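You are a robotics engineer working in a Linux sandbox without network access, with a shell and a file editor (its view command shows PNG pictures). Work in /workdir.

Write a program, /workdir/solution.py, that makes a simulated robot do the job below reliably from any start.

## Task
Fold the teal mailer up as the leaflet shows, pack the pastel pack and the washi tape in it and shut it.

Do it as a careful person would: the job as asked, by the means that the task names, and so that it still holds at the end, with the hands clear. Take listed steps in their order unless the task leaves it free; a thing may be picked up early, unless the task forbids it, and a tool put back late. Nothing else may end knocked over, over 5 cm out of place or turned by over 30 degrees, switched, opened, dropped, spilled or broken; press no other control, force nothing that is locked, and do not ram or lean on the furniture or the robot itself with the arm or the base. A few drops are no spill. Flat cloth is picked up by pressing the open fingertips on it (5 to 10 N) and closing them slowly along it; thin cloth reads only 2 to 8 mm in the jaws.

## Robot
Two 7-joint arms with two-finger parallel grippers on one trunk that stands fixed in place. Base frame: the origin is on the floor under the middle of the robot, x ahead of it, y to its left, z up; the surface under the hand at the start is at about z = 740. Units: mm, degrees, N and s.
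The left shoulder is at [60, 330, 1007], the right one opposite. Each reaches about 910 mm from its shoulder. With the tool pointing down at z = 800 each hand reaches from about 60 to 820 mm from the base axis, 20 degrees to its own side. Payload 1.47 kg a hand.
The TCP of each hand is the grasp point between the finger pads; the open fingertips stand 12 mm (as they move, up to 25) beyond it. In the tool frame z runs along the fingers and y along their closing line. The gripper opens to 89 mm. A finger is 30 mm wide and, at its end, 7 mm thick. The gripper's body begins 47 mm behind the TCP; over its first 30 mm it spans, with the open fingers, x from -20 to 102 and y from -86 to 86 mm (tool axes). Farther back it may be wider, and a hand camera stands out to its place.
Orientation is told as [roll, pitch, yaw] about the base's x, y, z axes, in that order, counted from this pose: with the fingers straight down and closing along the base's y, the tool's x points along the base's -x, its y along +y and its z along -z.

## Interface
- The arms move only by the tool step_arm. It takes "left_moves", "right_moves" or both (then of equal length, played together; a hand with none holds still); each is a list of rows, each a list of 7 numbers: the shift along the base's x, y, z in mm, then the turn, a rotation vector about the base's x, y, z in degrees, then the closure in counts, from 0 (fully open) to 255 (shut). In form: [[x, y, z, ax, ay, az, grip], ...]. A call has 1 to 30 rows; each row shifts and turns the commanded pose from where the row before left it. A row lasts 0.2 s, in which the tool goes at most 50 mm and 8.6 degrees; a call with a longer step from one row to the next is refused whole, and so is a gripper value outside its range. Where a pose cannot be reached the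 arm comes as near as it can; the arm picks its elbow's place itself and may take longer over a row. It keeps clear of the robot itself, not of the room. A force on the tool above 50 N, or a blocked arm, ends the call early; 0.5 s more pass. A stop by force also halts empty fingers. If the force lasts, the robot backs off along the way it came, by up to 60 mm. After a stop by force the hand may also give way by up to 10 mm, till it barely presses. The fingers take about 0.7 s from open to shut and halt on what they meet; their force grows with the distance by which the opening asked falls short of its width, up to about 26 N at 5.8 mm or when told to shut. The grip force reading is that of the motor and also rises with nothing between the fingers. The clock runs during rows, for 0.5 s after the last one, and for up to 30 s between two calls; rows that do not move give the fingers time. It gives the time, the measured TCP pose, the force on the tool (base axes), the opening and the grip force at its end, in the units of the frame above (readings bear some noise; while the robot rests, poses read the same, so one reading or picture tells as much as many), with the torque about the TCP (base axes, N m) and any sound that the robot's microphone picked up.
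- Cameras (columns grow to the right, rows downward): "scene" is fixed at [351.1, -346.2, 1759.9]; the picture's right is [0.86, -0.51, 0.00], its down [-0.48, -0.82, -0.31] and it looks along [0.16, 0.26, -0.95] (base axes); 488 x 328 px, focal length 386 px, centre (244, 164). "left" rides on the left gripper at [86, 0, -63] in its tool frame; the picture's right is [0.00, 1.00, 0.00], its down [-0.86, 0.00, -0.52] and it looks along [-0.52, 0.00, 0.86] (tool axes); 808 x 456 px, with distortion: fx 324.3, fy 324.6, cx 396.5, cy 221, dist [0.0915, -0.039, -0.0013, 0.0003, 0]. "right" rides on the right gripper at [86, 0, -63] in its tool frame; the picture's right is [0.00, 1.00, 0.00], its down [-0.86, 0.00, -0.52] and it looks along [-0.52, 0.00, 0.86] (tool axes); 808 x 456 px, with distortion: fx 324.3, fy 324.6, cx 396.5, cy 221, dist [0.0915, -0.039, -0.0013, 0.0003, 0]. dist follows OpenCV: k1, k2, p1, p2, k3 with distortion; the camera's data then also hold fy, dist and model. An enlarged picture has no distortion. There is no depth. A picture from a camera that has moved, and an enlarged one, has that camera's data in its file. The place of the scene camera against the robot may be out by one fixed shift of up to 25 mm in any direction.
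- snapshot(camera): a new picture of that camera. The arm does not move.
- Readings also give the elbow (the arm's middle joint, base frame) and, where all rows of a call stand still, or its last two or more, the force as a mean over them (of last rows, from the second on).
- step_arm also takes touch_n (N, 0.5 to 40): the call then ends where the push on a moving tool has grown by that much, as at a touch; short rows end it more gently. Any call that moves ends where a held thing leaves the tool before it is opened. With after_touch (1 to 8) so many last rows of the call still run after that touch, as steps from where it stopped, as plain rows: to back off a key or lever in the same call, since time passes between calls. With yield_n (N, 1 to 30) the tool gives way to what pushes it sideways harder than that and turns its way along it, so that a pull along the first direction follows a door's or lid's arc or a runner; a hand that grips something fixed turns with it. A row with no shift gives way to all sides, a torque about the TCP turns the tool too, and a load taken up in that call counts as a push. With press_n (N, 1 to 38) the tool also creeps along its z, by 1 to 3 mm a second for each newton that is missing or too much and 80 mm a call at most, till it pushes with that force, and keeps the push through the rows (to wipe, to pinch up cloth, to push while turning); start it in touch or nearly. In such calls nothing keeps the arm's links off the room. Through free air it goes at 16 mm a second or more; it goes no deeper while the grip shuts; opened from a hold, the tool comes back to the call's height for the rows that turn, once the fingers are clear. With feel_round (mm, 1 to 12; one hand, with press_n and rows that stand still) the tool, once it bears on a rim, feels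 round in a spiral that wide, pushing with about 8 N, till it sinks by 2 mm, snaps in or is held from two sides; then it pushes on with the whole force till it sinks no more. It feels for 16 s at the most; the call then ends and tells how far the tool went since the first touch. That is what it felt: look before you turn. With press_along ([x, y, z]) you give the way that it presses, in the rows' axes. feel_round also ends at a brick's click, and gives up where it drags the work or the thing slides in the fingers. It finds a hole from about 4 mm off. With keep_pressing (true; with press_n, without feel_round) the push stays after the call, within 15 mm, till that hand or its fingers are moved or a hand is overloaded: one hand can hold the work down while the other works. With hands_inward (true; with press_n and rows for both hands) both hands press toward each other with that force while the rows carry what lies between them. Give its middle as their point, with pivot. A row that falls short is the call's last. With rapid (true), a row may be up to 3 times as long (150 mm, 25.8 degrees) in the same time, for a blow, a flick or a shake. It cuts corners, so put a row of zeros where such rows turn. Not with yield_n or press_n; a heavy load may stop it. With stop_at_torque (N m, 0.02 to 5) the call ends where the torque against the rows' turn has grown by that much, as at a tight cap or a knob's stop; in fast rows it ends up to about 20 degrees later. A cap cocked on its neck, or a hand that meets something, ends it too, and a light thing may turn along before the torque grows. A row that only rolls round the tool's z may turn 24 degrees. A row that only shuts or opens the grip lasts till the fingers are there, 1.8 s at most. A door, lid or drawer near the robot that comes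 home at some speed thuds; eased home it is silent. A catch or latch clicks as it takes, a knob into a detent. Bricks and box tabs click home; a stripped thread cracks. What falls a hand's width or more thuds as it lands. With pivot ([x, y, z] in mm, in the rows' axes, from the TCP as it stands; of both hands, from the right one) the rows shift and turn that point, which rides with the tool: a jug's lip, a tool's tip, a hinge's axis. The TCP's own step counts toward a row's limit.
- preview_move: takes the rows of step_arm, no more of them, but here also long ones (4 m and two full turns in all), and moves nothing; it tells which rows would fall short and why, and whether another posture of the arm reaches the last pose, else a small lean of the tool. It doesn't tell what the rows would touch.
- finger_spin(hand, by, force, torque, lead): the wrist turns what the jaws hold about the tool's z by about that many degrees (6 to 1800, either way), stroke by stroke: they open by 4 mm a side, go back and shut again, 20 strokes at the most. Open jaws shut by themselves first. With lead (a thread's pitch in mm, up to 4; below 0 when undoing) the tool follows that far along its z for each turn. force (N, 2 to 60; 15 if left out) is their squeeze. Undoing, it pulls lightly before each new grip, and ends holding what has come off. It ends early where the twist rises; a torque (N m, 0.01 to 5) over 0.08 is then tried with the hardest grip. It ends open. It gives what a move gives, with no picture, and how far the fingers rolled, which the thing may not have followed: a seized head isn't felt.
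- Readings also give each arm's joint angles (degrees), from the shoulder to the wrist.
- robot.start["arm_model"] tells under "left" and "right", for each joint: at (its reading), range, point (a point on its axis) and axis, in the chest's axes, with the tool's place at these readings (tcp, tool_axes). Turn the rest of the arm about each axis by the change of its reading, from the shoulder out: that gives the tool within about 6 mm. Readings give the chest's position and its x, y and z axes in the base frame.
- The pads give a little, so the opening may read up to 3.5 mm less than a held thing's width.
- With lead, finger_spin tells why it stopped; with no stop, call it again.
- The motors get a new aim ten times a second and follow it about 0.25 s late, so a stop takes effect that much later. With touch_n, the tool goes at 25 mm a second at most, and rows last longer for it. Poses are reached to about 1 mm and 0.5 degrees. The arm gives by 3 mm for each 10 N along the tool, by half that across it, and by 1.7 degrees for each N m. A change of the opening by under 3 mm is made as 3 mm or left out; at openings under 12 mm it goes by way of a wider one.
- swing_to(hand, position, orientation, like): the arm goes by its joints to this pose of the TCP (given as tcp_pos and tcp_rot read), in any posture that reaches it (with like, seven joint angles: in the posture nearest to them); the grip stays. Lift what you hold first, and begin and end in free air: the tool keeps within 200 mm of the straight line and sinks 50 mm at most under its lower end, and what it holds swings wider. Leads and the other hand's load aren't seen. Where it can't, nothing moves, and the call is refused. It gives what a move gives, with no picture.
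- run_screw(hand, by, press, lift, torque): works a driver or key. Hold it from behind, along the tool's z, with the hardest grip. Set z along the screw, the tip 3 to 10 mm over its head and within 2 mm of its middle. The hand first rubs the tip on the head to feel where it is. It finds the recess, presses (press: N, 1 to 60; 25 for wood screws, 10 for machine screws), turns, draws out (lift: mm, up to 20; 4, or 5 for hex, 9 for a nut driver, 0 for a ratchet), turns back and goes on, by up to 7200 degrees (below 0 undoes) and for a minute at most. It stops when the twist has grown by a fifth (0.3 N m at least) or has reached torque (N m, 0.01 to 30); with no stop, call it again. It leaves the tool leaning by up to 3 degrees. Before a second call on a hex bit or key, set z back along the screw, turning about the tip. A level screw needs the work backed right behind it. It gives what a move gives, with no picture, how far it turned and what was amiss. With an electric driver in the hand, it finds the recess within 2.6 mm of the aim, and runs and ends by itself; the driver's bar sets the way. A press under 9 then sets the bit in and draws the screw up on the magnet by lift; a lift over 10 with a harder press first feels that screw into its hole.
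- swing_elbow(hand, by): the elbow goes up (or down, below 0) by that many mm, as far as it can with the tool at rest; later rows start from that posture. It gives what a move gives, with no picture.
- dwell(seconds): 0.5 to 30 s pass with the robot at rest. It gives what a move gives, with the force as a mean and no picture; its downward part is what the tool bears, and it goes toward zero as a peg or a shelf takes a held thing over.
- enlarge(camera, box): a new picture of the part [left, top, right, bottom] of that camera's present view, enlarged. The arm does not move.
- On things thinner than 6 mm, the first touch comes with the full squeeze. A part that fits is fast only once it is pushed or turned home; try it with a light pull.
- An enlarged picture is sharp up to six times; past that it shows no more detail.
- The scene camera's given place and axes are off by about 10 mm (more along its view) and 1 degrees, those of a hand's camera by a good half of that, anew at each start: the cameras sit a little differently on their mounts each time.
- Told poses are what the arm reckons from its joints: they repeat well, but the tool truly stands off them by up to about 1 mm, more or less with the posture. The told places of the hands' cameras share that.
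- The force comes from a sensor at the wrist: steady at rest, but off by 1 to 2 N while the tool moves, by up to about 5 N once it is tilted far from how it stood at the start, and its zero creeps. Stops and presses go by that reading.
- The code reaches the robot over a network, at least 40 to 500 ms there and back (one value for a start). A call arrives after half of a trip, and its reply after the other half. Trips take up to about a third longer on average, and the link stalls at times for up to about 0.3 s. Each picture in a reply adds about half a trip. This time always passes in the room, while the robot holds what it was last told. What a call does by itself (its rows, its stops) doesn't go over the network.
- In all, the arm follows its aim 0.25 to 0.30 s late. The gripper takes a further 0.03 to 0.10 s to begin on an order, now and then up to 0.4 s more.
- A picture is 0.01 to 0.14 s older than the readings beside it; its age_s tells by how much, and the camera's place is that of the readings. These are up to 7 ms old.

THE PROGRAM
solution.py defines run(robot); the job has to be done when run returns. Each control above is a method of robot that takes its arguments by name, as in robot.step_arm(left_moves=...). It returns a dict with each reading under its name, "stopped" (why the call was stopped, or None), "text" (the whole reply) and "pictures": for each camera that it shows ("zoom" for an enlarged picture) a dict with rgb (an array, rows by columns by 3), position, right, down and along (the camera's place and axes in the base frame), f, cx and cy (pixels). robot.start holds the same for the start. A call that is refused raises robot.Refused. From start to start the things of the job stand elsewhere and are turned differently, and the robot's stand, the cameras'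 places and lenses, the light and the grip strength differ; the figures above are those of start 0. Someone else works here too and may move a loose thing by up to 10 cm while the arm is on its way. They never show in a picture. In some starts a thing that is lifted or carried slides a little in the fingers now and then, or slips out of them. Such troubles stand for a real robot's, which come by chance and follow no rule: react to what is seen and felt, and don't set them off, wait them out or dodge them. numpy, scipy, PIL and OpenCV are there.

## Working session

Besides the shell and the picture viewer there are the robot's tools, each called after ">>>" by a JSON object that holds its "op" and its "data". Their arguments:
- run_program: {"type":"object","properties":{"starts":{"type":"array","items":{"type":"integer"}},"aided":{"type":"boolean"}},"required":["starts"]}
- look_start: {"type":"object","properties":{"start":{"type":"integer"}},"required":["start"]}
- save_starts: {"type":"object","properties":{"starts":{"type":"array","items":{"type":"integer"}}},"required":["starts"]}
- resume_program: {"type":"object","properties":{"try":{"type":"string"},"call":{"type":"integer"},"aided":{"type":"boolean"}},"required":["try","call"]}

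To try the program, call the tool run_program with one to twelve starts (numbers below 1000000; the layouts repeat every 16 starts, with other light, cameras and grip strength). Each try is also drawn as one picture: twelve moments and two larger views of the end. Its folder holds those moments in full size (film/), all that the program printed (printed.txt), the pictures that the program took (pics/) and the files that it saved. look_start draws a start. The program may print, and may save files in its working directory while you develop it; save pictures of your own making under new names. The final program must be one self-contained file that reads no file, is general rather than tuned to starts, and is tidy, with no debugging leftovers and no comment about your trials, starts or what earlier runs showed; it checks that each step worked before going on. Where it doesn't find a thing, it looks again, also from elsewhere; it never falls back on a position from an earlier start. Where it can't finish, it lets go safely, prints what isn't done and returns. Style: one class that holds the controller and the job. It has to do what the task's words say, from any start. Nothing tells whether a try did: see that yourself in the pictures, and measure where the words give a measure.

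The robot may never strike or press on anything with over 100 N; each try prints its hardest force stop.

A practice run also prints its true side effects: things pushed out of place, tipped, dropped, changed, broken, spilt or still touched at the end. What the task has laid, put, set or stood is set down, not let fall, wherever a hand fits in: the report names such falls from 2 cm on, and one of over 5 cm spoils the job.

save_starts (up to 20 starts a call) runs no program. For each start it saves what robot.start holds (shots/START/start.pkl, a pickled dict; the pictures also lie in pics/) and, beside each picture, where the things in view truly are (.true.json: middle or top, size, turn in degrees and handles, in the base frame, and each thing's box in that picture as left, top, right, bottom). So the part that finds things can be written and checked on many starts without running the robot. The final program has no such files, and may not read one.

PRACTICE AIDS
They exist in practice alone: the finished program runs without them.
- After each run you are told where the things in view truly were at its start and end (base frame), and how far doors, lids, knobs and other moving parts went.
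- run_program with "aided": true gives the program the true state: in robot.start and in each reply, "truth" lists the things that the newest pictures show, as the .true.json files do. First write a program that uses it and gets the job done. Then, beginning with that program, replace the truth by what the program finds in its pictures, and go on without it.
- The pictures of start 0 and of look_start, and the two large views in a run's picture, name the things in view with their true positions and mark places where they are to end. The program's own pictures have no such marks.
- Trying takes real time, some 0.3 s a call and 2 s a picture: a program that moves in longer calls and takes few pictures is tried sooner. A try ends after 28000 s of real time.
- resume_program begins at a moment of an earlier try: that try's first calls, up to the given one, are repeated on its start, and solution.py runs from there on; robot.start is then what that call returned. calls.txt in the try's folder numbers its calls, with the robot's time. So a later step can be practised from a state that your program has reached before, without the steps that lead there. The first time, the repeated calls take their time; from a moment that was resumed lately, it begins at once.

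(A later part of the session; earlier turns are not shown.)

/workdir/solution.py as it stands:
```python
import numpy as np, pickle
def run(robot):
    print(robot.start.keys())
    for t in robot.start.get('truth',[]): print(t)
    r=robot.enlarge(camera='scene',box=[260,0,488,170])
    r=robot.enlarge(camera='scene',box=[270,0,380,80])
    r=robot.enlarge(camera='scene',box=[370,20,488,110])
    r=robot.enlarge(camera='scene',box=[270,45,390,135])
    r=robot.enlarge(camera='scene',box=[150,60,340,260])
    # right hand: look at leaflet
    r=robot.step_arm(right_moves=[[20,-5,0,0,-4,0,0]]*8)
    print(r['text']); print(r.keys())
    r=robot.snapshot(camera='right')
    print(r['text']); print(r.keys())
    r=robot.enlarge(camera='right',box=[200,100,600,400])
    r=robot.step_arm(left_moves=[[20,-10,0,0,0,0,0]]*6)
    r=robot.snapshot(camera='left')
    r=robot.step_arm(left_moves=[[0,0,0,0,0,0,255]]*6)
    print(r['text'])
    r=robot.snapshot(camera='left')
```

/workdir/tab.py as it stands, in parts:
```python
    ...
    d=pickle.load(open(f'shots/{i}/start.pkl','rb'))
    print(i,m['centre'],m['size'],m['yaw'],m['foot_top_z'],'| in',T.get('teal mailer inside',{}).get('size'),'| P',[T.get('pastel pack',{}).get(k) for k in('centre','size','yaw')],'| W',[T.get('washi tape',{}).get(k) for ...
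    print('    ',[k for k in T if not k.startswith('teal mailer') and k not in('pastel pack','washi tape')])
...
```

View /workdir/runs/003_start1/film.png

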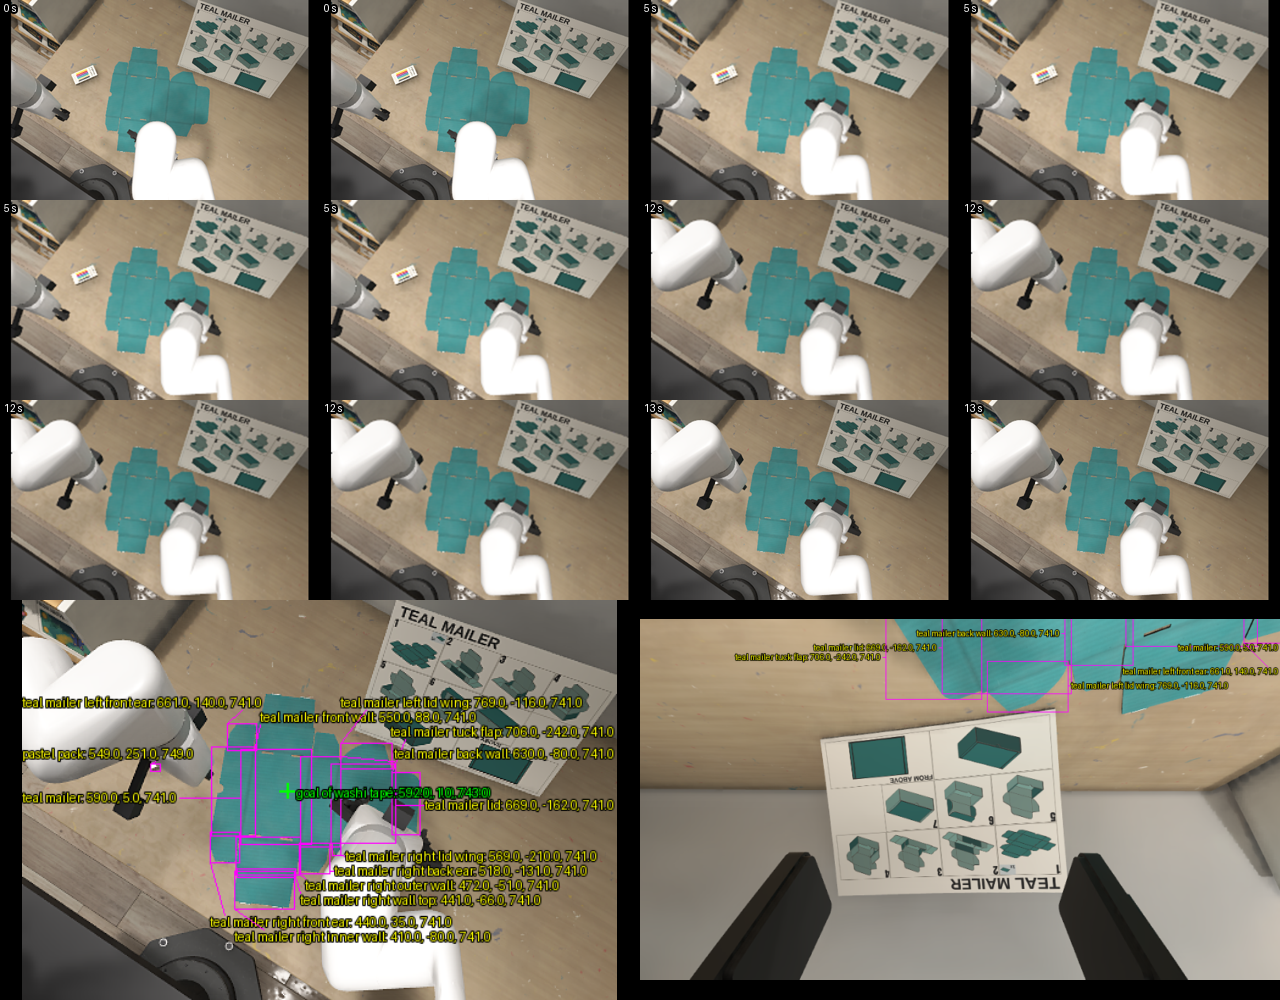

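```bash
cd /workdir; python3 -c "
from PIL import Image
im=Image.open('runs/003_start1/pics/009_zoom.png');print(im.size)
im.rotate(180).resize((im.width*2,im.height*2),Image.LANCZOS).save('pics/leaf.png')
"
```

```text
(808, 455)
```

View /workdir/pics/leaf.png

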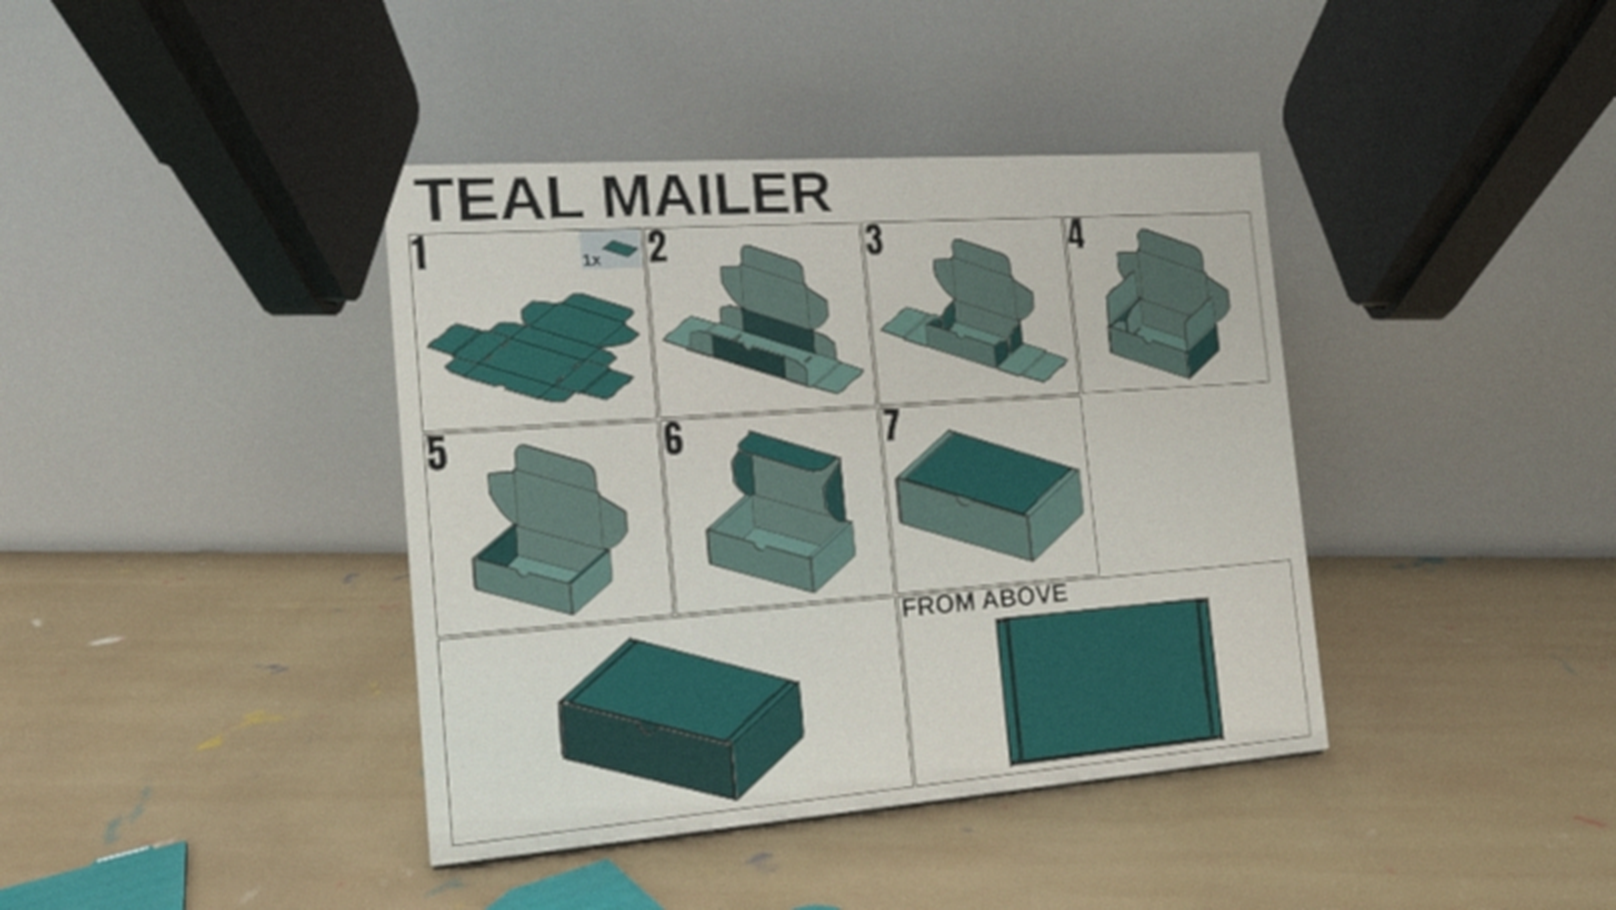

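View /workdir/runs/003_start1/pics/014_left.png

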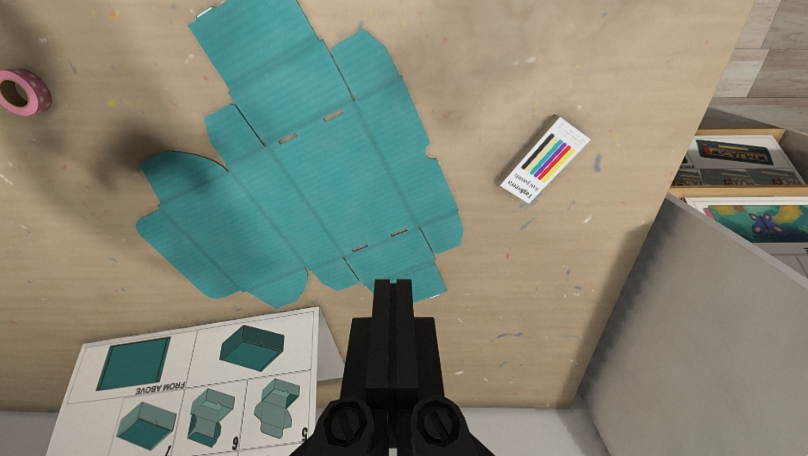

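View /workdir/runs/003_start1/pics/005_zoom.png

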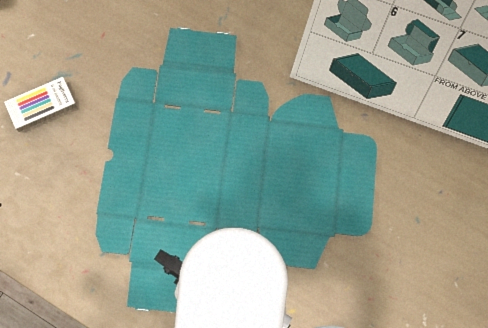

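```bash
cd /workdir; cat > lib0.py <<'E'
import numpy as np, pickle, cv2, time
from scipy.spatial.transform import Rotation as Rot
R0=np.diag([-1.,1.,-1.])
def rpy(r,p,y): return Rot.from_euler('xyz',[r,p,y],degrees=True).as_matrix()@R0
def rx(a): return Rot.from_euler('x',a,degrees=True).as_matrix()
def ry(a): return Rot.from_euler('y',a,degrees=True).as_matrix()
def rz(a): return Rot.from_euler('z',a,degrees=True).as_matrix()
def A(*a): return np.array(a,float)
np.set_printoptions(precision=1,suppress=True,linewidth=200)
class C:
    def __init__(s,robot):
        s.r=robot; s.last=robot.start; s.T={}; s.n=0
        if 'left_tcp_pos' not in s.last: s.last=robot.dwell(seconds=0.5)
        s.grip={h:int(np.clip(255*(1-s.last[h+'_grip_width']/88.8),0,255)) for h in('left','right')}
        for h in s.grip:
            if s.grip[h]<5: s.grip[h]=0
            if s.grip[h]>235: s.grip[h]=255
        s.cmd={h:s.pose(h) for h in('left','right')}
        s.note(robot.start)
    def note(s,r):
        for t in r.get('truth',[]) or []: s.T[t['name'].replace('teal mailer ','')]=t
        if 'left_tcp_pos' in r: s.last=r
        return r
    def pose(s,h): return np.array(s.last[h+'_tcp_pos'],float),rpy(*s.last[h+'_tcp_rot'])
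    def F(s,h): return np.array(s.last.get(h+'_mean force',s.last[h+'_wrist_force']),float)
    def sync(s,h): s.cmd[h]=s.pose(h)
    def path(s,left=None,right=None,step=40,turn=8,**kw):
        """left/right: lists of (p,R,grip or None) of equal length"""
        W={h:w for h,w in(('left',left),('right',right)) if w}
        n=len(next(iter(W.values()))); rows={h:[] for h in W}
        cur={h:s.cmd[h] for h in W}
        for i in range(n):
            k=1; d={}
            for h,w in W.items():
                p,R=w[i][0],w[i][1]
                p=cur[h][0] if p is None else np.array(p,float); R=cur[h][1] if R is None else R
                rv=Rot.from_matrix(R@cur[h][1].T).as_rotvec(degrees=True); dp=p-cur[h][0]
                k=max(k,int(np.ceil(np.linalg.norm(dp)/step-1e-6)),int(np.ceil(np.linalg.norm(rv)/turn-1e-6)))
                d[h]=(dp,rv); cur[h]=(p,R)
                if len(w[i])>2 and w[i][2] is not None: s.grip[h]=int(w[i][2])
            for h in W: rows[h]+=[[*map(float,d[h][0]/k),*map(float,d[h][1]/k),s.grip[h]]]*k
        N=len(next(iter(rows.values())))
        for i in range(0,N,30):
            r=s.note(s.r.step_arm(**{h+'_moves':rows[h][i:i+30] for h in W},**kw))
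            if r['stopped']:
                print('  STOP',r['stopped'])
                for h in W: s.sync(h)
                return r
        for h in W:
            s.cmd[h]=cur[h]
            if 'press_n' in kw or 'yield_n' in kw: s.sync(h)
            e=np.linalg.norm(s.pose(h)[0]-cur[h][0]); ea=np.degrees(Rot.from_matrix(s.pose(h)[1]@cur[h][1].T).magnitude())
            if (e>5 or ea>3) and 'press_n' not in kw: print('  off',h,round(e,1),round(ea,1),r['text'].split('time_s')[0][:300])
        return r
    def go(s,h,p=None,R=None,g=None,**kw): return s.path(**{h:[(p,R,g)]},**kw)
    def rel(s,h,d,g=None,**kw): return s.go(h,s.cmd[h][0]+np.array(d,float),None,g,**kw)
    def setgrip(s,h,g):
        s.grip[h]=int(g); return s.note(s.r.step_arm(**{h+'_moves':[[0,0,0,0,0,0,int(g)]]}))
    def snap(s,c): return s.note(s.r.snapshot(camera=c))['pictures'][c]
    def zoom(s,c,box): return s.note(s.r.enlarge(camera=c,box=[int(b) for b in box]))['pictures']['zoom']
    def show(s,h,tag=''):
        print(tag,h,'t',s.last['time_s'],'p',A(*s.last[h+'_tcp_pos']),'r',s.last[h+'_tcp_rot'],'F',s.F(h),'M',s.last[h+'_moment'],'w',s.last[h+'_grip_width'],'q',A(*s.last[h+'_joint angles']).round())
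E
cat > e1.py <<'E'
def run(robot):
    c=C(robot)
    c.path(left=[(A(480,130,950),rpy(0,0,0))],right=[(A(480,-150,960),rpy(0,0,90))])
    print(c.last['pictures'].keys(), [t['name'] for t in c.last['truth']])
    c.go('right',A(480,-90,990),rx(59)@rpy(0,0,90)); c.show('right'); c.show('left')
    out=[]
    for yaw,g in((0,0),(0,255),(-90,255),(-90,128),(-90,0),(-180,0)):
        c.go('left',None,rpy(0,0,yaw)); c.setgrip('left',g); c.show('left')
        p=c.snap('right'); out.append((c.pose('left'),g,c.last['left_grip_width'],p))
        if g in (255,128) or yaw==-90:
            p=c.zoom('right',[300,10,500,122]); out.append((c.pose('left'),g,c.last['left_grip_width'],p))
    pickle.dump(out,open('grip.pkl','wb'))
E
cat lib0.py e1.py > solution.py
```

```text
(no output)
```

>>> {"op": "run_program", "data": {"starts": [1], "aided": true}}

```text
start 1: the program ran to its end; ended at 31 s after 24 calls; force stops 0; side effects: none; picture: runs/004_start1/film.png
truly, at the start (base frame, mm): teal mailer middle [590.0, 5.0, 741.0], turned -155.0 degrees; pastel pack middle [549.0, 251.0, 749.0], turned -122.0 degrees; teal mailer inside top [592.0, 1.0, 743.0], turned -155.0 degrees; washi tape middle [471.0, -342.0, 749.0], turned -107.0 degrees; teal mailer right inner wall middle [410.0, -80.0, 741.0], turned to 0.0 degrees (shut 90.0, open 0.0); teal mailer right back ear middle [518.0, -131.0, 741.0], turned to 0.0 degrees (shut 90.0, open 0.0); teal mailer right wall top middle [441.0, -66.0, 741.0], turned to 0.0 degrees (shut 90.0, open 0.0); teal mailer right outer wall middle [472.0, -51.0, 741.0], turned to 0.0 degrees (shut 90.0, open 0.0); teal mailer right lid wing middle [569.0, -210.0, 741.0], turned to 0.0 degrees (shut 90.0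, open 0.0); teal mailer right front ear middle [440.0, 35.0, 741.0], turned to -0.0 degrees (shut 90.0, open 0.0); teal mailer back wall middle [630.0, -80.0, 741.0], turned to -0.0 degrees (shut 90.0, open 0.0); teal mailer front wall middle [550.0, 88.0, 741.0], turned to 0.0 degrees (shut 90.0, open 0.0); teal mailer lid middle [669.0, -162.0, 741.0], turned to 0.0 degrees (shut 90.0, open 0.0); teal mailer tuck flap middle [706.0, -242.0, 741.0], turned to -0.0 degrees (shut 90.0, open 0.0); teal mailer left front ear middle [661.0, 140.0, 741.0], turned to -0.0 degrees (shut 90.0, open 0.0)
truly, at the end (base frame, mm): teal mailer middle [590.0, 5.0, 741.0], turned -155.0 degrees; pastel pack middle [549.0, 251.0, 749.0], turned -122.0 degrees; teal mailer inside top [592.0, 1.0, 743.0], turned -155.0 degrees; washi tape middle [471.0, -342.0, 749.0], turned -107.0 degrees; teal mailer front wall middle [550.0, 88.0, 741.0], turned to 0.0 degrees (shut 90.0, open 0.0); teal mailer right back ear middle [518.0, -131.0, 741.0], turned to 0.0 degrees (shut 90.0, open 0.0); teal mailer right front ear middle [440.0, 35.0, 741.0], turned to -0.0 degrees (shut 90.0, open 0.0); teal mailer right wall top middle [441.0, -66.0, 741.0], turned to 0.0 degrees (shut 90.0, open 0.0); teal mailer right inner wall middle [410.0, -80.0, 741.0], turned to 0.0 degrees (shut 90.0, open 0.0); teal mailer right outer wall middle [472.0, -51.0, 741.0], turned to 0.0 degrees (shut 90.0, open 0.0); teal mailer right lid wing middle [569.0, -210.0, 741.0], turned to 0.0 degrees (shut 90.0, open 0.0); teal mailer left front ear middle [661.0, 140.0, 741.0], turned to -0.0 degrees (shut 90.0, open 0.0); teal mailer back wall middle [630.0, -80.0, 741.0], turned to -0.0 degrees (shut 90.0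, open 0.0); teal mailer lid middle [669.0, -162.0, 741.0], turned to 0.0 degrees (shut 90.0, open 0.0); teal mailer left outer wall middle [708.0, 60.0, 741.0], turned to 0.0 degrees (shut 90.0, open 0.0); teal mailer tuck flap middle [706.0, -242.0, 741.0], turned to -0.0 degrees (shut 90.0, open 0.0)
truly, parts that move: teal mailer right inner wall turns from 90 (shut) to 0 (open) degrees: 0 at the start, 0 to 0 on the way, 0 at the end; teal mailer right back ear turns from 90 (shut) to 0 (open) degrees: 0 at the start, 0 to 0 on the way, 0 at the end; teal mailer right wall top turns from 90 (shut) to 0 (open) degrees: 0 at the start, 0 to 0 on the way, 0 at the end; teal mailer right outer wall turns from 90 (shut) to 0 (open) degrees: 0 at the start, 0 to 0 on the way, 0 at the end; teal mailer right lid wing turns from 90 (shut) to 0 (open) degrees: 0 at the start, 0 to 0 on the way, 0 at the end; teal mailer right front ear turns from 90 (shut) to 0 (open) degrees: -0 at the start, -0 to -0 on the way, -0 at the end; teal mailer back wall turns from 90 (shut) to 0 (open) degrees: -0 at the start, -0 to -0 on the way, -0 at the end; teal mailer front wall turns from 90 (shut) to 0 (open) degrees: 0 at the start, 0 to 0 on the way, 0 at the end
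  off left 14.5 0.1 
  off right 19.5 16.0 
dict_keys([]) ['teal mailer', 'pastel pack', 'teal mailer inside', 'washi tape', 'teal mailer front wall', 'teal mailer right back ear', 'teal mailer right front ear', 'teal mailer right wall top', 'teal mailer right inner wall', 'teal mailer right outer wall', 'teal mailer right lid wing', 'teal mailer left front ear', 'teal mailer back wall', 'teal mailer lid', 'teal mailer left outer wall', 'teal mailer tuck flap']
  off right 65.3 57.7 
 right t 5.6 p [ 470.3 -153.   975.6] r [1.2, -3.3, 73.5] F [ 0.1 -0.1 -0.2] M [0.03, 0.02, 0.0] w 88.7 q [ 152. -108.  -42.  114.  -89.  137. -175.]
 left t 5.6 p [470.8 129.6 961.1] r [0.0, 0.0, 0.1] F [ 0.1 -0.2  0. ] M [0.03, 0.02, 0.01] w 88.7 q [  59.   -2.  -33.  120.   -1.   62. -153.]
  off left 14.5 0.1 
 left t 7.9 p [470.7 129.6 961.1] r [0.0, 0.0, 0.1] F [ 0.1 -0.2  0.1] M [0.03, 0.02, 0.0] w 88.7 q [  59.   -2.  -33.  120.   -1.   62. -153.]
  off left 14.5 0.1 
 left t 11.6 p [470.7 129.6 961.1] r [0.0, 0.0, 0.1] F [ 0.1 -0.2  0. ] M [0.03, 0.01, 0.0] w 0.0 q [  59.   -2.  -33.  120.   -1.   62. -153.]
  off left 14.6 15.0 
 left t 18.7 p [470.6 129.8 961.4] r [-0.1, 0.1, -75.0] F [ 0.  -0.1  0.1] M [0.02, 0.0, 0.01] w 0.0 q [ 153. -105.  -48.  112.  -89.  135. -175.]
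  off left 14.7 15.0 
 left t 22.4 p [470.6 129.8 961.3] r [-0.1, 0.1, -75.0] F [ 0.1 -0.1  0.1] M [0.02, 0.02, 0.01] w 44.8 q [ 153. -105.  -48.  112.  -89.  135. -175.]
  off left 14.7 15.0 
 left t 26.2 p [470.6 129.8 961.3] r [-0.1, 0.1, -75.0] F [ 0.1 -0.2  0.1] M [0.04, 0.01, 0.01] w 88.7 q [ 153. -105.  -48.  112.  -89.  135. -175.]
  off left 14.7 105.0 
 left t 29.6 p [470.6 129.8 961.3] r [-0.1, 0.1, -75.0] F [ 0.1 -0.1  0.1] M [0.02, 0.01, 0.01] w 88.7 q [ 153. -105.  -48.  112.  -89.  135. -175.]
```

```bash
cd /workdir; sed -i "s/r\['text'\].split('time_s')\[0\]\[:300\]/[l for l in r['text'].split('\\\\n') if not l.startswith(('left_','right_','chest','time_s'))]/" lib0.py; grep -n "off'" lib0.py
cat > e1.py <<'E'
def run(robot):
    c=C(robot)
    c.path(left=[(A(560,130,950),rpy(0,0,0))],right=[(A(480,-150,1020),rpy(0,0,0))])
    c.go('right',A(500,-60,1020),rx(80)@rpy(0,0,0)); c.show('right'); c.show('left')
    out=[]
    for yaw,g in((0,0),(0,255),(90,255),(90,128),(90,0),(180,0)):
        c.go('left',None,rpy(0,0,yaw)); c.setgrip('left',g); c.show('left')
        p=c.snap('right'); out.append((c.pose('left'),g,c.last['left_grip_width'],p))
    c.go('left',None,rpy(0,0,90))
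    c.go('right',A(530,-20,985),rx(90)@rpy(0,0,0)); c.show('right'); c.show('left')
    for yaw,g in((90,0),(90,128),(90,255),(0,255)):
        c.go('left',None,rpy(0,0,yaw)); c.setgrip('left',g); c.show('left')
        p=c.zoom('right',[250,80,550,330]); out.append((c.pose('left'),g,c.last['left_grip_width'],p))
    pickle.dump(out,open('grip.pkl','wb'))
    print(robot.preview_move(right_moves=[[0,0,0,0,0,90,0],[0,0,0,0,0,90,0]])['text'])
E
cat lib0.py e1.py > solution.py
```

```text
53:            if (e>5 or ea>3) and 'press_n' not in kw: print('  off',h,round(e,1),round(ea,1),[l for l in r['text'].split('\n') if not l.startswith(('left_','right_','chest','time_s'))])
```

>>> {"op": "run_program", "data": {"starts": [1]}}

```text
start 1: the program ran to its end; ended at 49 s after 35 calls; force stops 0; side effects: none; picture: runs/005_start1/film.png
truly, at the start (base frame, mm): teal mailer middle [590.0, 5.0, 741.0], turned -155.0 degrees; pastel pack middle [549.0, 251.0, 749.0], turned -122.0 degrees; teal mailer inside top [592.0, 1.0, 743.0], turned -155.0 degrees; washi tape middle [471.0, -342.0, 749.0], turned -107.0 degrees; teal mailer right inner wall middle [410.0, -80.0, 741.0], turned to 0.0 degrees (shut 90.0, open 0.0); teal mailer right back ear middle [518.0, -131.0, 741.0], turned to 0.0 degrees (shut 90.0, open 0.0); teal mailer right wall top middle [441.0, -66.0, 741.0], turned to 0.0 degrees (shut 90.0, open 0.0); teal mailer right outer wall middle [472.0, -51.0, 741.0], turned to 0.0 degrees (shut 90.0, open 0.0); teal mailer right lid wing middle [569.0, -210.0, 741.0], turned to 0.0 degrees (shut 90.0, open 0.0); teal mailer right front ear middle [440.0, 35.0, 741.0], turned to -0.0 degrees (shut 90.0, open 0.0); teal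 mailer back wall middle [630.0, -80.0, 741.0], turned to -0.0 degrees (shut 90.0, open 0.0); teal mailer front wall middle [550.0, 88.0, 741.0], turned to 0.0 degrees (shut 90.0, open 0.0); teal mailer lid middle [669.0, -162.0, 741.0], turned to 0.0 degrees (shut 90.0, open 0.0); teal mailer tuck flap middle [706.0, -242.0, 741.0], turned to -0.0 degrees (shut 90.0, open 0.0); teal mailer left front ear middle [661.0, 140.0, 741.0], turned to -0.0 degrees (shut 90.0, open 0.0)
truly, at the end (base frame, mm): teal mailer middle [590.0, 5.0, 741.0], turned -155.0 degrees; pastel pack middle [549.0, 251.0, 749.0], turned -122.0 degrees; teal mailer inside top [592.0, 1.0, 743.0], turned -155.0 degrees; washi tape middle [471.0, -342.0, 749.0], turned -107.0 degrees; teal mailer front wall middle [550.0, 88.0, 741.0], turned to 0.0 degrees (shut 90.0, open 0.0); teal mailer left front ear middle [661.0, 140.0, 741.0], turned to -0.0 degrees (shut 90.0, open 0.0); teal mailer right outer wall middle [472.0, -51.0, 741.0], turned to 0.0 degrees (shut 90.0, open 0.0); teal mailer right front ear middle [440.0, 35.0, 741.0], turned to -0.0 degrees (shut 90.0, open 0.0); teal mailer right wall top middle [441.0, -66.0, 741.0], turned to 0.0 degrees (shut 90.0, open 0.0); teal mailer left outer wall middle [708.0, 60.0, 741.0], turned to 0.0 degrees (shut 90.0, open 0.0); teal mailer right back ear middle [518.0, -131.0, 741.0], turned to 0.0 degrees (shut 90.0, open 0.0); teal mailer back wall middle [630.0, -80.0, 741.0], turned to -0.0 degrees (shut 90.0, open 0.0); teal mailer right inner wall middle [410.0, -80.0, 741.0], turned to 0.0 degrees (shut 90.0, open 0.0); teal mailer left wall top middle [739.0, 75.0, 741.0], turned to 0.0 degrees (shut 90.0, open 0.0); teal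 mailer left inner wall middle [770.0, 90.0, 741.0], turned to 0.0 degrees (shut 90.0, open 0.0); teal mailer right lid wing middle [569.0, -210.0, 741.0], turned to 0.0 degrees (shut 90.0, open 0.0)
truly, parts that move: teal mailer right inner wall turns from 90 (shut) to 0 (open) degrees: 0 at the start, 0 to 0 on the way, 0 at the end; teal mailer right back ear turns from 90 (shut) to 0 (open) degrees: 0 at the start, 0 to 0 on the way, 0 at the end; teal mailer right wall top turns from 90 (shut) to 0 (open) degrees: 0 at the start, 0 to 0 on the way, 0 at the end; teal mailer right outer wall turns from 90 (shut) to 0 (open) degrees: 0 at the start, 0 to 0 on the way, 0 at the end; teal mailer right lid wing turns from 90 (shut) to 0 (open) degrees: 0 at the start, 0 to 0 on the way, 0 at the end; teal mailer right front ear turns from 90 (shut) to 0 (open) degrees: -0 at the start, -0 to -0 on the way, -0 at the end; teal mailer back wall turns from 90 (shut) to 0 (open) degrees: -0 at the start, -0 to -0 on the way, -0 at the end; teal mailer front wall turns from 90 (shut) to 0 (open) degrees: 0 at the start, 0 to 0 on the way, 0 at the end
 right t 5.7 p [ 499.4  -59.6 1020.3] r [80.0, 0.1, -0.1] F [ 0.  -0.5 -0.6] M [0.14, 0.03, -0.02] w 88.7 q [ 110.  -82.  -86.  134.  -10.   26. -165.]
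 left t 5.7 p [560.1 129.9 950.6] r [0.0, -0.1, 0.1] F [-0.1 -0.1  0.2] M [0.01, -0.01, 0.0] w 88.7 q [  51.   16.  -33.  102.   10.   64. -165.]
 left t 8.7 p [560.4 130.1 949.7] r [0.0, 0.0, 0.1] F [ 0.1 -0.   0.1] M [0.0, 0.0, 0.0] w 88.7 q [  51.   16.  -33.  102.   10.   64. -165.]
 left t 12.3 p [560.4 130.1 949.6] r [0.0, 0.0, 0.1] F [ 0.  -0.   0.1] M [0.01, -0.01, 0.0] w 0.0 q [  51.   16.  -33.  102.   10.   64. -165.]
 left t 17.4 p [560.7 130.6 950. ] r [-0.1, 0.1, 90.0] F [ 0.1 -0.2  0. ] M [0.04, 0.02, 0.0] w 0.0 q [ 63.  19. -47. 102.  15.  65. -79.]
 left t 20.6 p [560.7 130.6 950. ] r [-0.1, 0.1, 90.0] F [ 0.1 -0.2  0. ] M [0.03, 0.02, 0.0] w 44.8 q [ 63.  19. -47. 102.  15.  65. -79.]
 left t 23.8 p [560.7 130.6 950. ] r [-0.1, 0.1, 90.0] F [ 0.2 -0.2  0. ] M [0.03, 0.03, 0.0] w 88.7 q [ 63.  19. -47. 102.  15.  65. -79.]
 left t 28.9 p [560.5 130.4 950. ] r [-0.1, 0.1, 179.9] F [ 0.1 -0.1  0.1] M [0.02, 0.01, 0.01] w 88.7 q [ 75.  26. -63. 101.  25.  68.   5.]
 right t 34.3 p [530.9 -20.2 985.1] r [90.0, 0.0, 0.1] F [ 1.2 -0.9  0.4] M [0.0, 0.04, 0.11] w 88.7 q [ 120. -100.  -92.  126.  -19.   24. -169.]
 left t 34.3 p [560.7 130.3 949.8] r [-0.2, -0.2, 90.0] F [ 0.3  0.1 -0.1] M [-0.02, 0.04, 0.0] w 88.7 q [ 63.  19. -47. 102.  15.  65. -79.]
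 left t 36.5 p [560.5 130.2 949.8] r [-0.2, -0.2, 90.0] F [ 0.1 -0.   0. ] M [0.0, 0.01, 0.0] w 88.7 q [ 63.  19. -47. 102.  15.  65. -79.]
 left t 39.8 p [560.5 130.1 949.8] r [-0.2, -0.2, 90.0] F [ 0.1 -0.   0. ] M [0.02, 0.02, 0.0] w 44.1 q [ 63.  19. -47. 102.  15.  65. -79.]
 left t 43.0 p [560.5 130.1 949.8] r [-0.2, -0.2, 90.0] F [ 0.1 -0.  -0. ] M [0.0, 0.02, 0.0] w 0.0 q [ 63.  19. -47. 102.  15.  65. -79.]
 left t 48.1 p [560.2 129.6 949.8] r [0.1, -0.2, 0.1] F [ 0.2 -0.1  0. ] M [0.02, 0.04, 0.0] w 0.0 q [  51.   16.  -32.  102.    9.   64. -164.]
right hand would fall short: row 1, 2 (row 1: joint 1, 7 at its end (1 is at the shoulder); short by 1.0 mm and 33.0 degrees; no clear posture reaches the last pose from here; it does with the tool turned by [0.0, 0.0, 30.0] degrees about the base axes)
```

```bash
cd /workdir; cat > mont.py <<'E'
import sys,glob
from PIL import Image, ImageDraw
# usage: mont.py out cols scale files...
out,cols,sc=sys.argv[1],int(sys.argv[2]),float(sys.argv[3]); fs=sys.argv[4:]
ims=[Image.open(f).convert('RGB') for f in fs]
w=int(max(i.width for i in ims)*sc);h=int(max(i.height for i in ims)*sc)
W=Image.new('RGB',(w*cols,h*((len(ims)+cols-1)//cols)))
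for k,(i,f) in enumerate(zip(ims,fs)):
    s=min(w/i.width,h/i.height); i=i.resize((int(i.width*s),int(i.height*s)),Image.LANCZOS)
    d=ImageDraw.Draw(i); d.rectangle([0,0,100,12],fill='black'); d.text((2,0),f.split('/')[-1],fill='yellow')
    W.paste(i,((k%cols)*w,(k//cols)*h))
W.save(out)
E
ls runs/005_start1/pics/; ls runs/005_start1 .; python3 mont.py pics/m.png 2 1 $(ls runs/005_start1/pics/*.png | grep -v 000_)
```

```text
000_left.json
000_left.png
000_right.json
000_right.png
000_scene.json
000_scene.png
006_right.json
006_right.png
010_right.json
010_right.png
014_right.json
014_right.png
017_right.json
017_right.png
021_right.json
021_right.png
025_right.json
025_right.png
031_zoom.json
031_zoom.png
035_zoom.json
035_zoom.png
038_zoom.json
038_zoom.png
042_zoom.json
042_zoom.png
.:
e1.py
lib0.py
mont.py
pics
runs
shots
solution.py
start0
tab.py

runs/005_start1:
calls.txt
film
film.png
grip.pkl
pics
printed.txt
solution.py
```

View /workdir/pics/m.png

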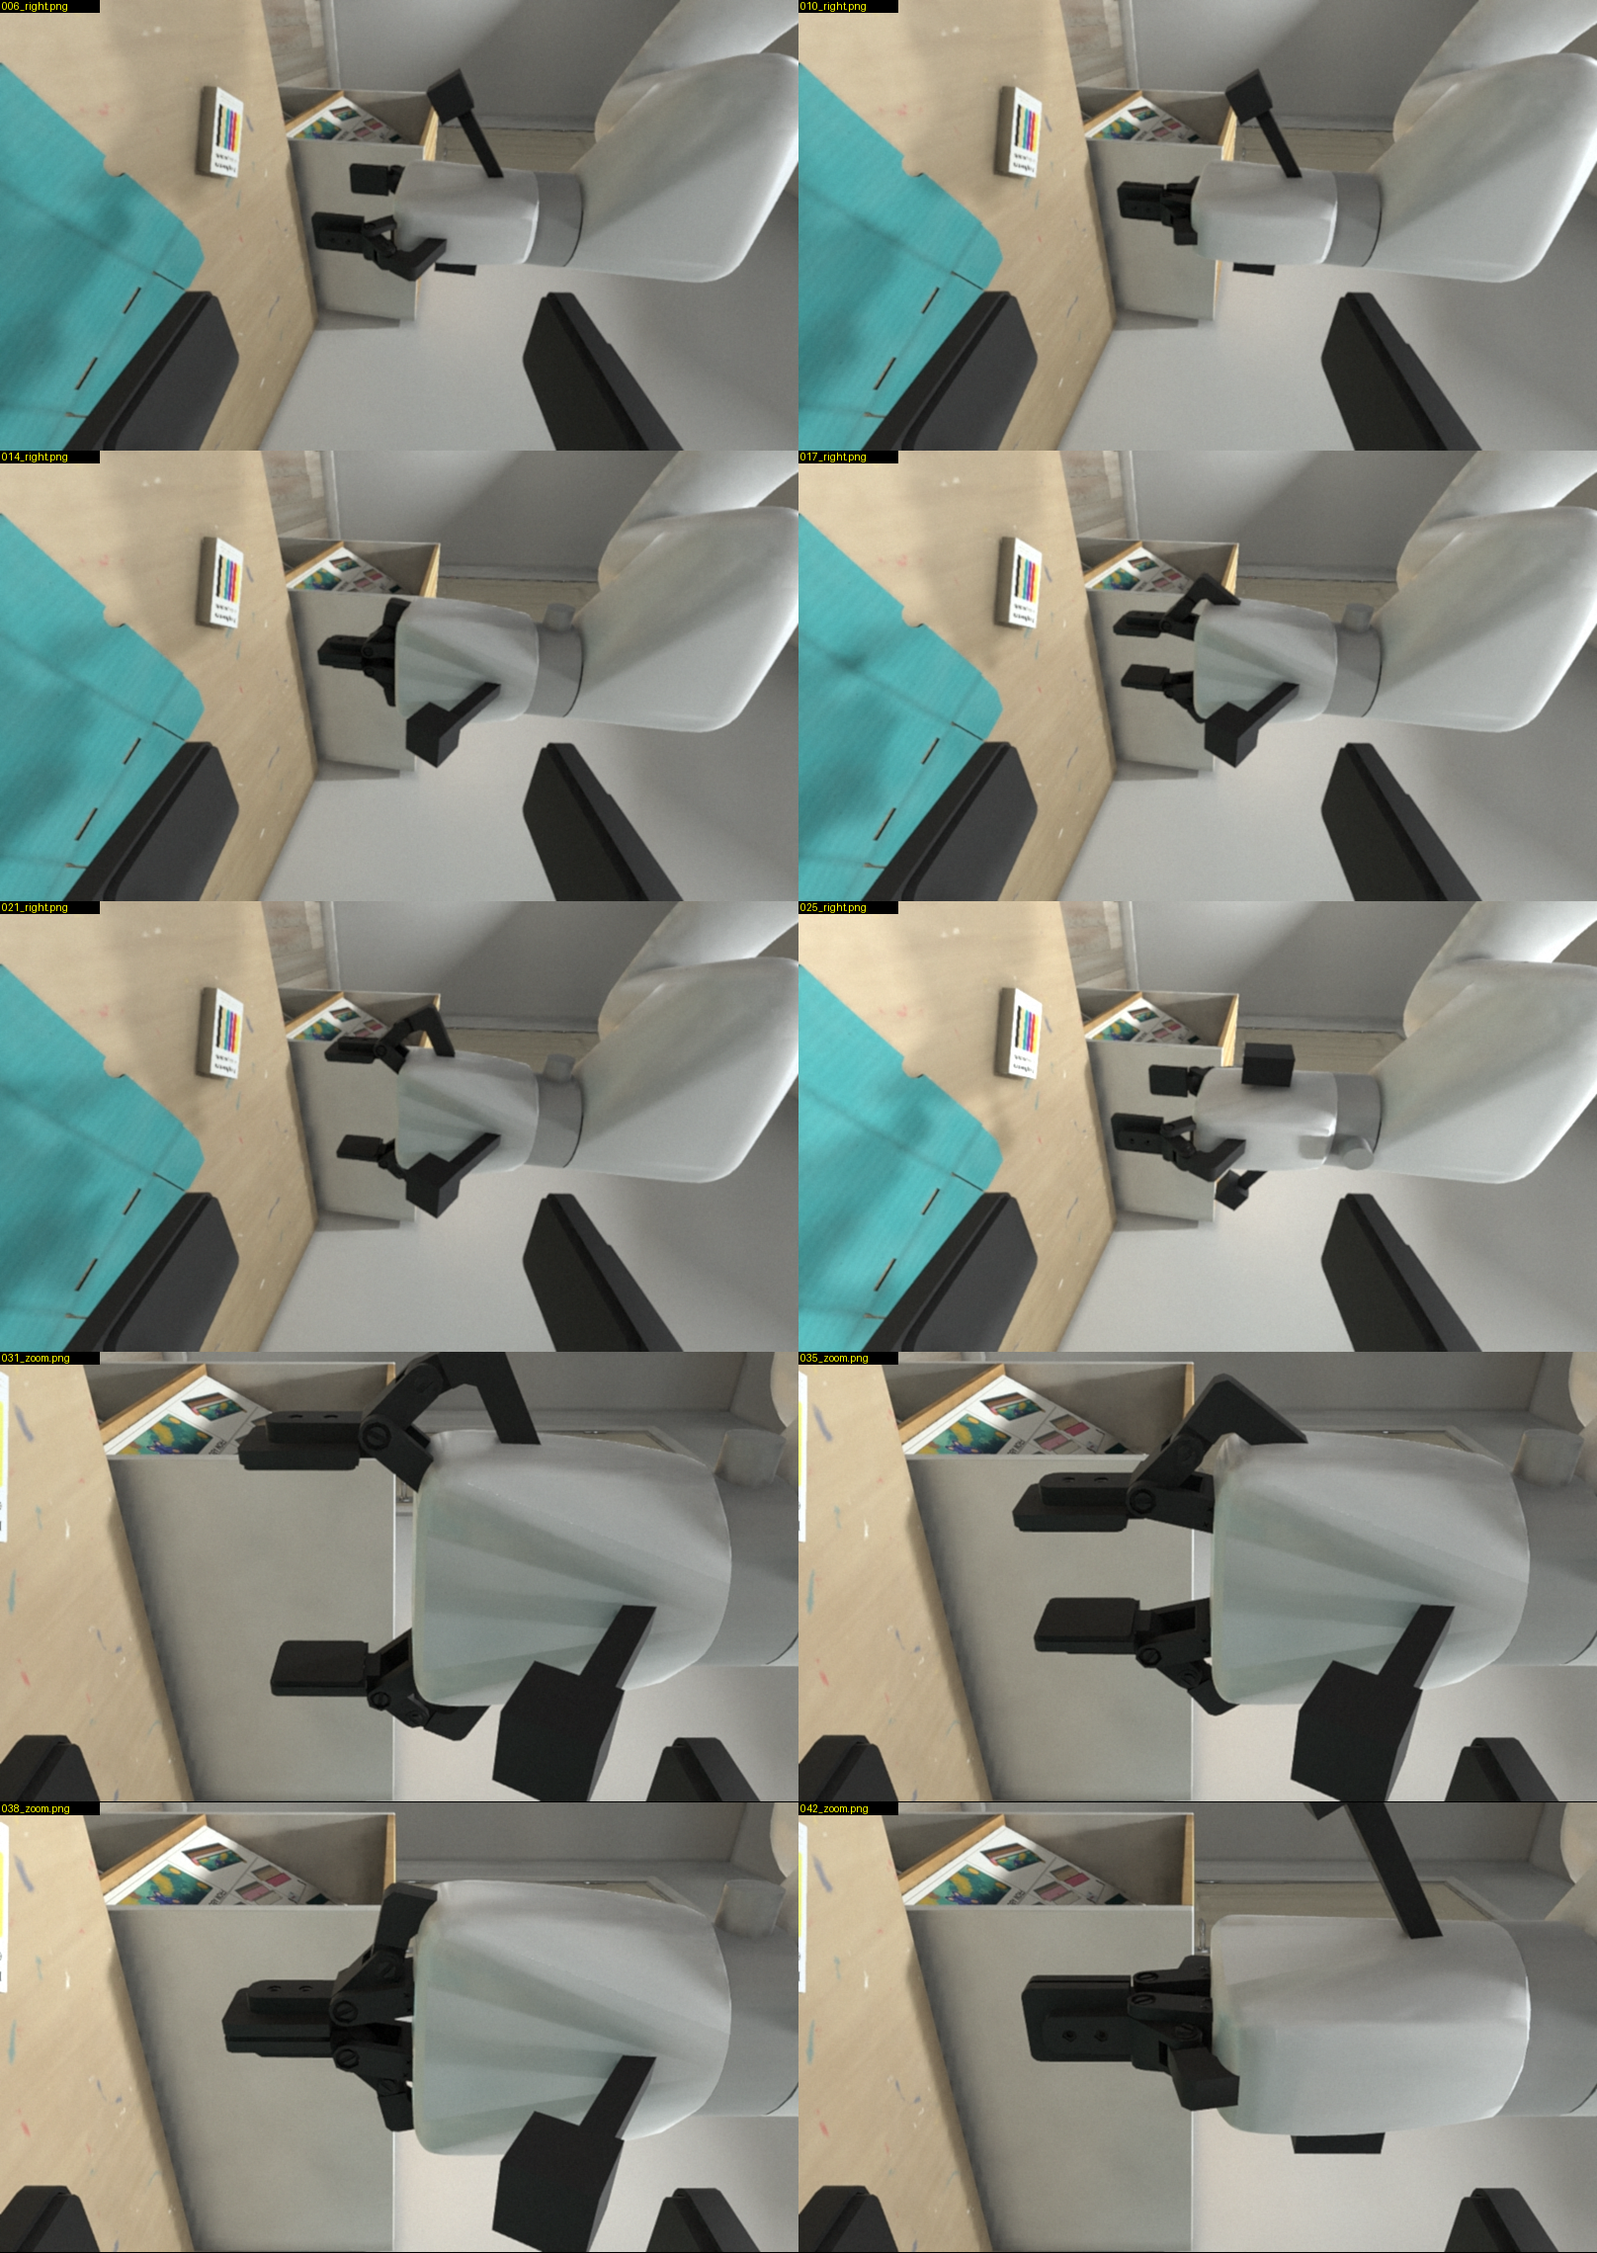

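```bash
cd /workdir; cat > vis.py <<'E'
import numpy as np, cv2, json
from PIL import Image
def load(f):
    p=json.load(open(f.replace('.png','.json'))); p['rgb']=np.array(Image.open(f).convert('RGB')); return p
def proj(p,X):
    d=np.asarray(X,float)-np.array(p['position'])
    z=d@np.array(p['along']); x=d@np.array(p['right'])/z; y=d@np.array(p['down'])/z
    if p.get('dist') is not None:
        k1,k2,p1,p2,k3=p['dist']; r2=np.minimum(x*x+y*y,2.6); k=1+k1*r2+k2*r2*r2+k3*r2**3
        x,y=x*k+2*p1*x*y+p2*(r2+2*x*x), y*k+p1*(r2+2*y*y)+2*p2*x*y
    u=p['f']*x+p['cx']; v=p.get('fy',p['f'])*y+p['cy']
    return np.stack([np.where(z>1,u,-1e4),np.where(z>1,v,-1e4)],-1)
def rect(p,O,U,V,ur,vr,s=2,grid=10):
    us=np.arange(ur[0],ur[1],1/s); vs=np.arange(vr[1],vr[0],-1/s)
    X=np.array(O)+us[None,:,None]*np.array(U)+vs[:,None,None]*np.array(V)
    m=proj(p,X).astype(np.float32)
    im=cv2.remap(p['rgb'],m[...,0],m[...,1],cv2.INTER_CUBIC)
    if grid:
        o=im.copy()
        for u in range(int(np.ceil(ur[0]/grid))*grid,int(ur[1]),grid):
            x=int(round((u-ur[0])*s)); cv2.line(o,(x,0),(x,im.shape[0]),(255,0,0) if u%50==0 else (255,255,0),1)
        for v in range(int(np.ceil(vr[0]/grid))*grid,int(vr[1]),grid):
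            y=int(round((vr[1]-v)*s)); cv2.line(o,(0,y),(im.shape[1],y),(255,0,0) if v%50==0 else (255,255,0),1)
        im=cv2.addWeighted(im,.7,o,.3,0)
        for u in range(int(np.ceil(ur[0]/50))*50,int(ur[1]),50): cv2.putText(im,str(u),(int((u-ur[0])*s),12),0,.4,(255,255,255))
        for v in range(int(np.ceil(vr[0]/50))*50,int(vr[1]),50): cv2.putText(im,str(v),(0,int((vr[1]-v)*s)),0,.4,(255,255,255))
    return im
E
python3 -c "
from vis import *
import pickle
o=pickle.load(open('runs/005_start1/grip.pkl','rb'))
ims=[]
for k,(ax,off) in ((6,(1,15)),(8,(1,15)),(9,(0,-7)),(1,(0,-7))):
    (p,R),g,w,pic=o[k]
    pic=dict(pic); pic['rgb']=(255*(pic['rgb']/255)**.55).astype(np.uint8)
    O=p+R[:,1-ax]*off
    ims.append(rect(pic,O,R[:,2],R[:,ax],(-160,40),(-90,110),4))
Image.fromarray(np.vstack([np.hstack(ims[:2]),np.hstack(ims[2:])])).save('pics/m.png')
"
```

```text
(no output)
```

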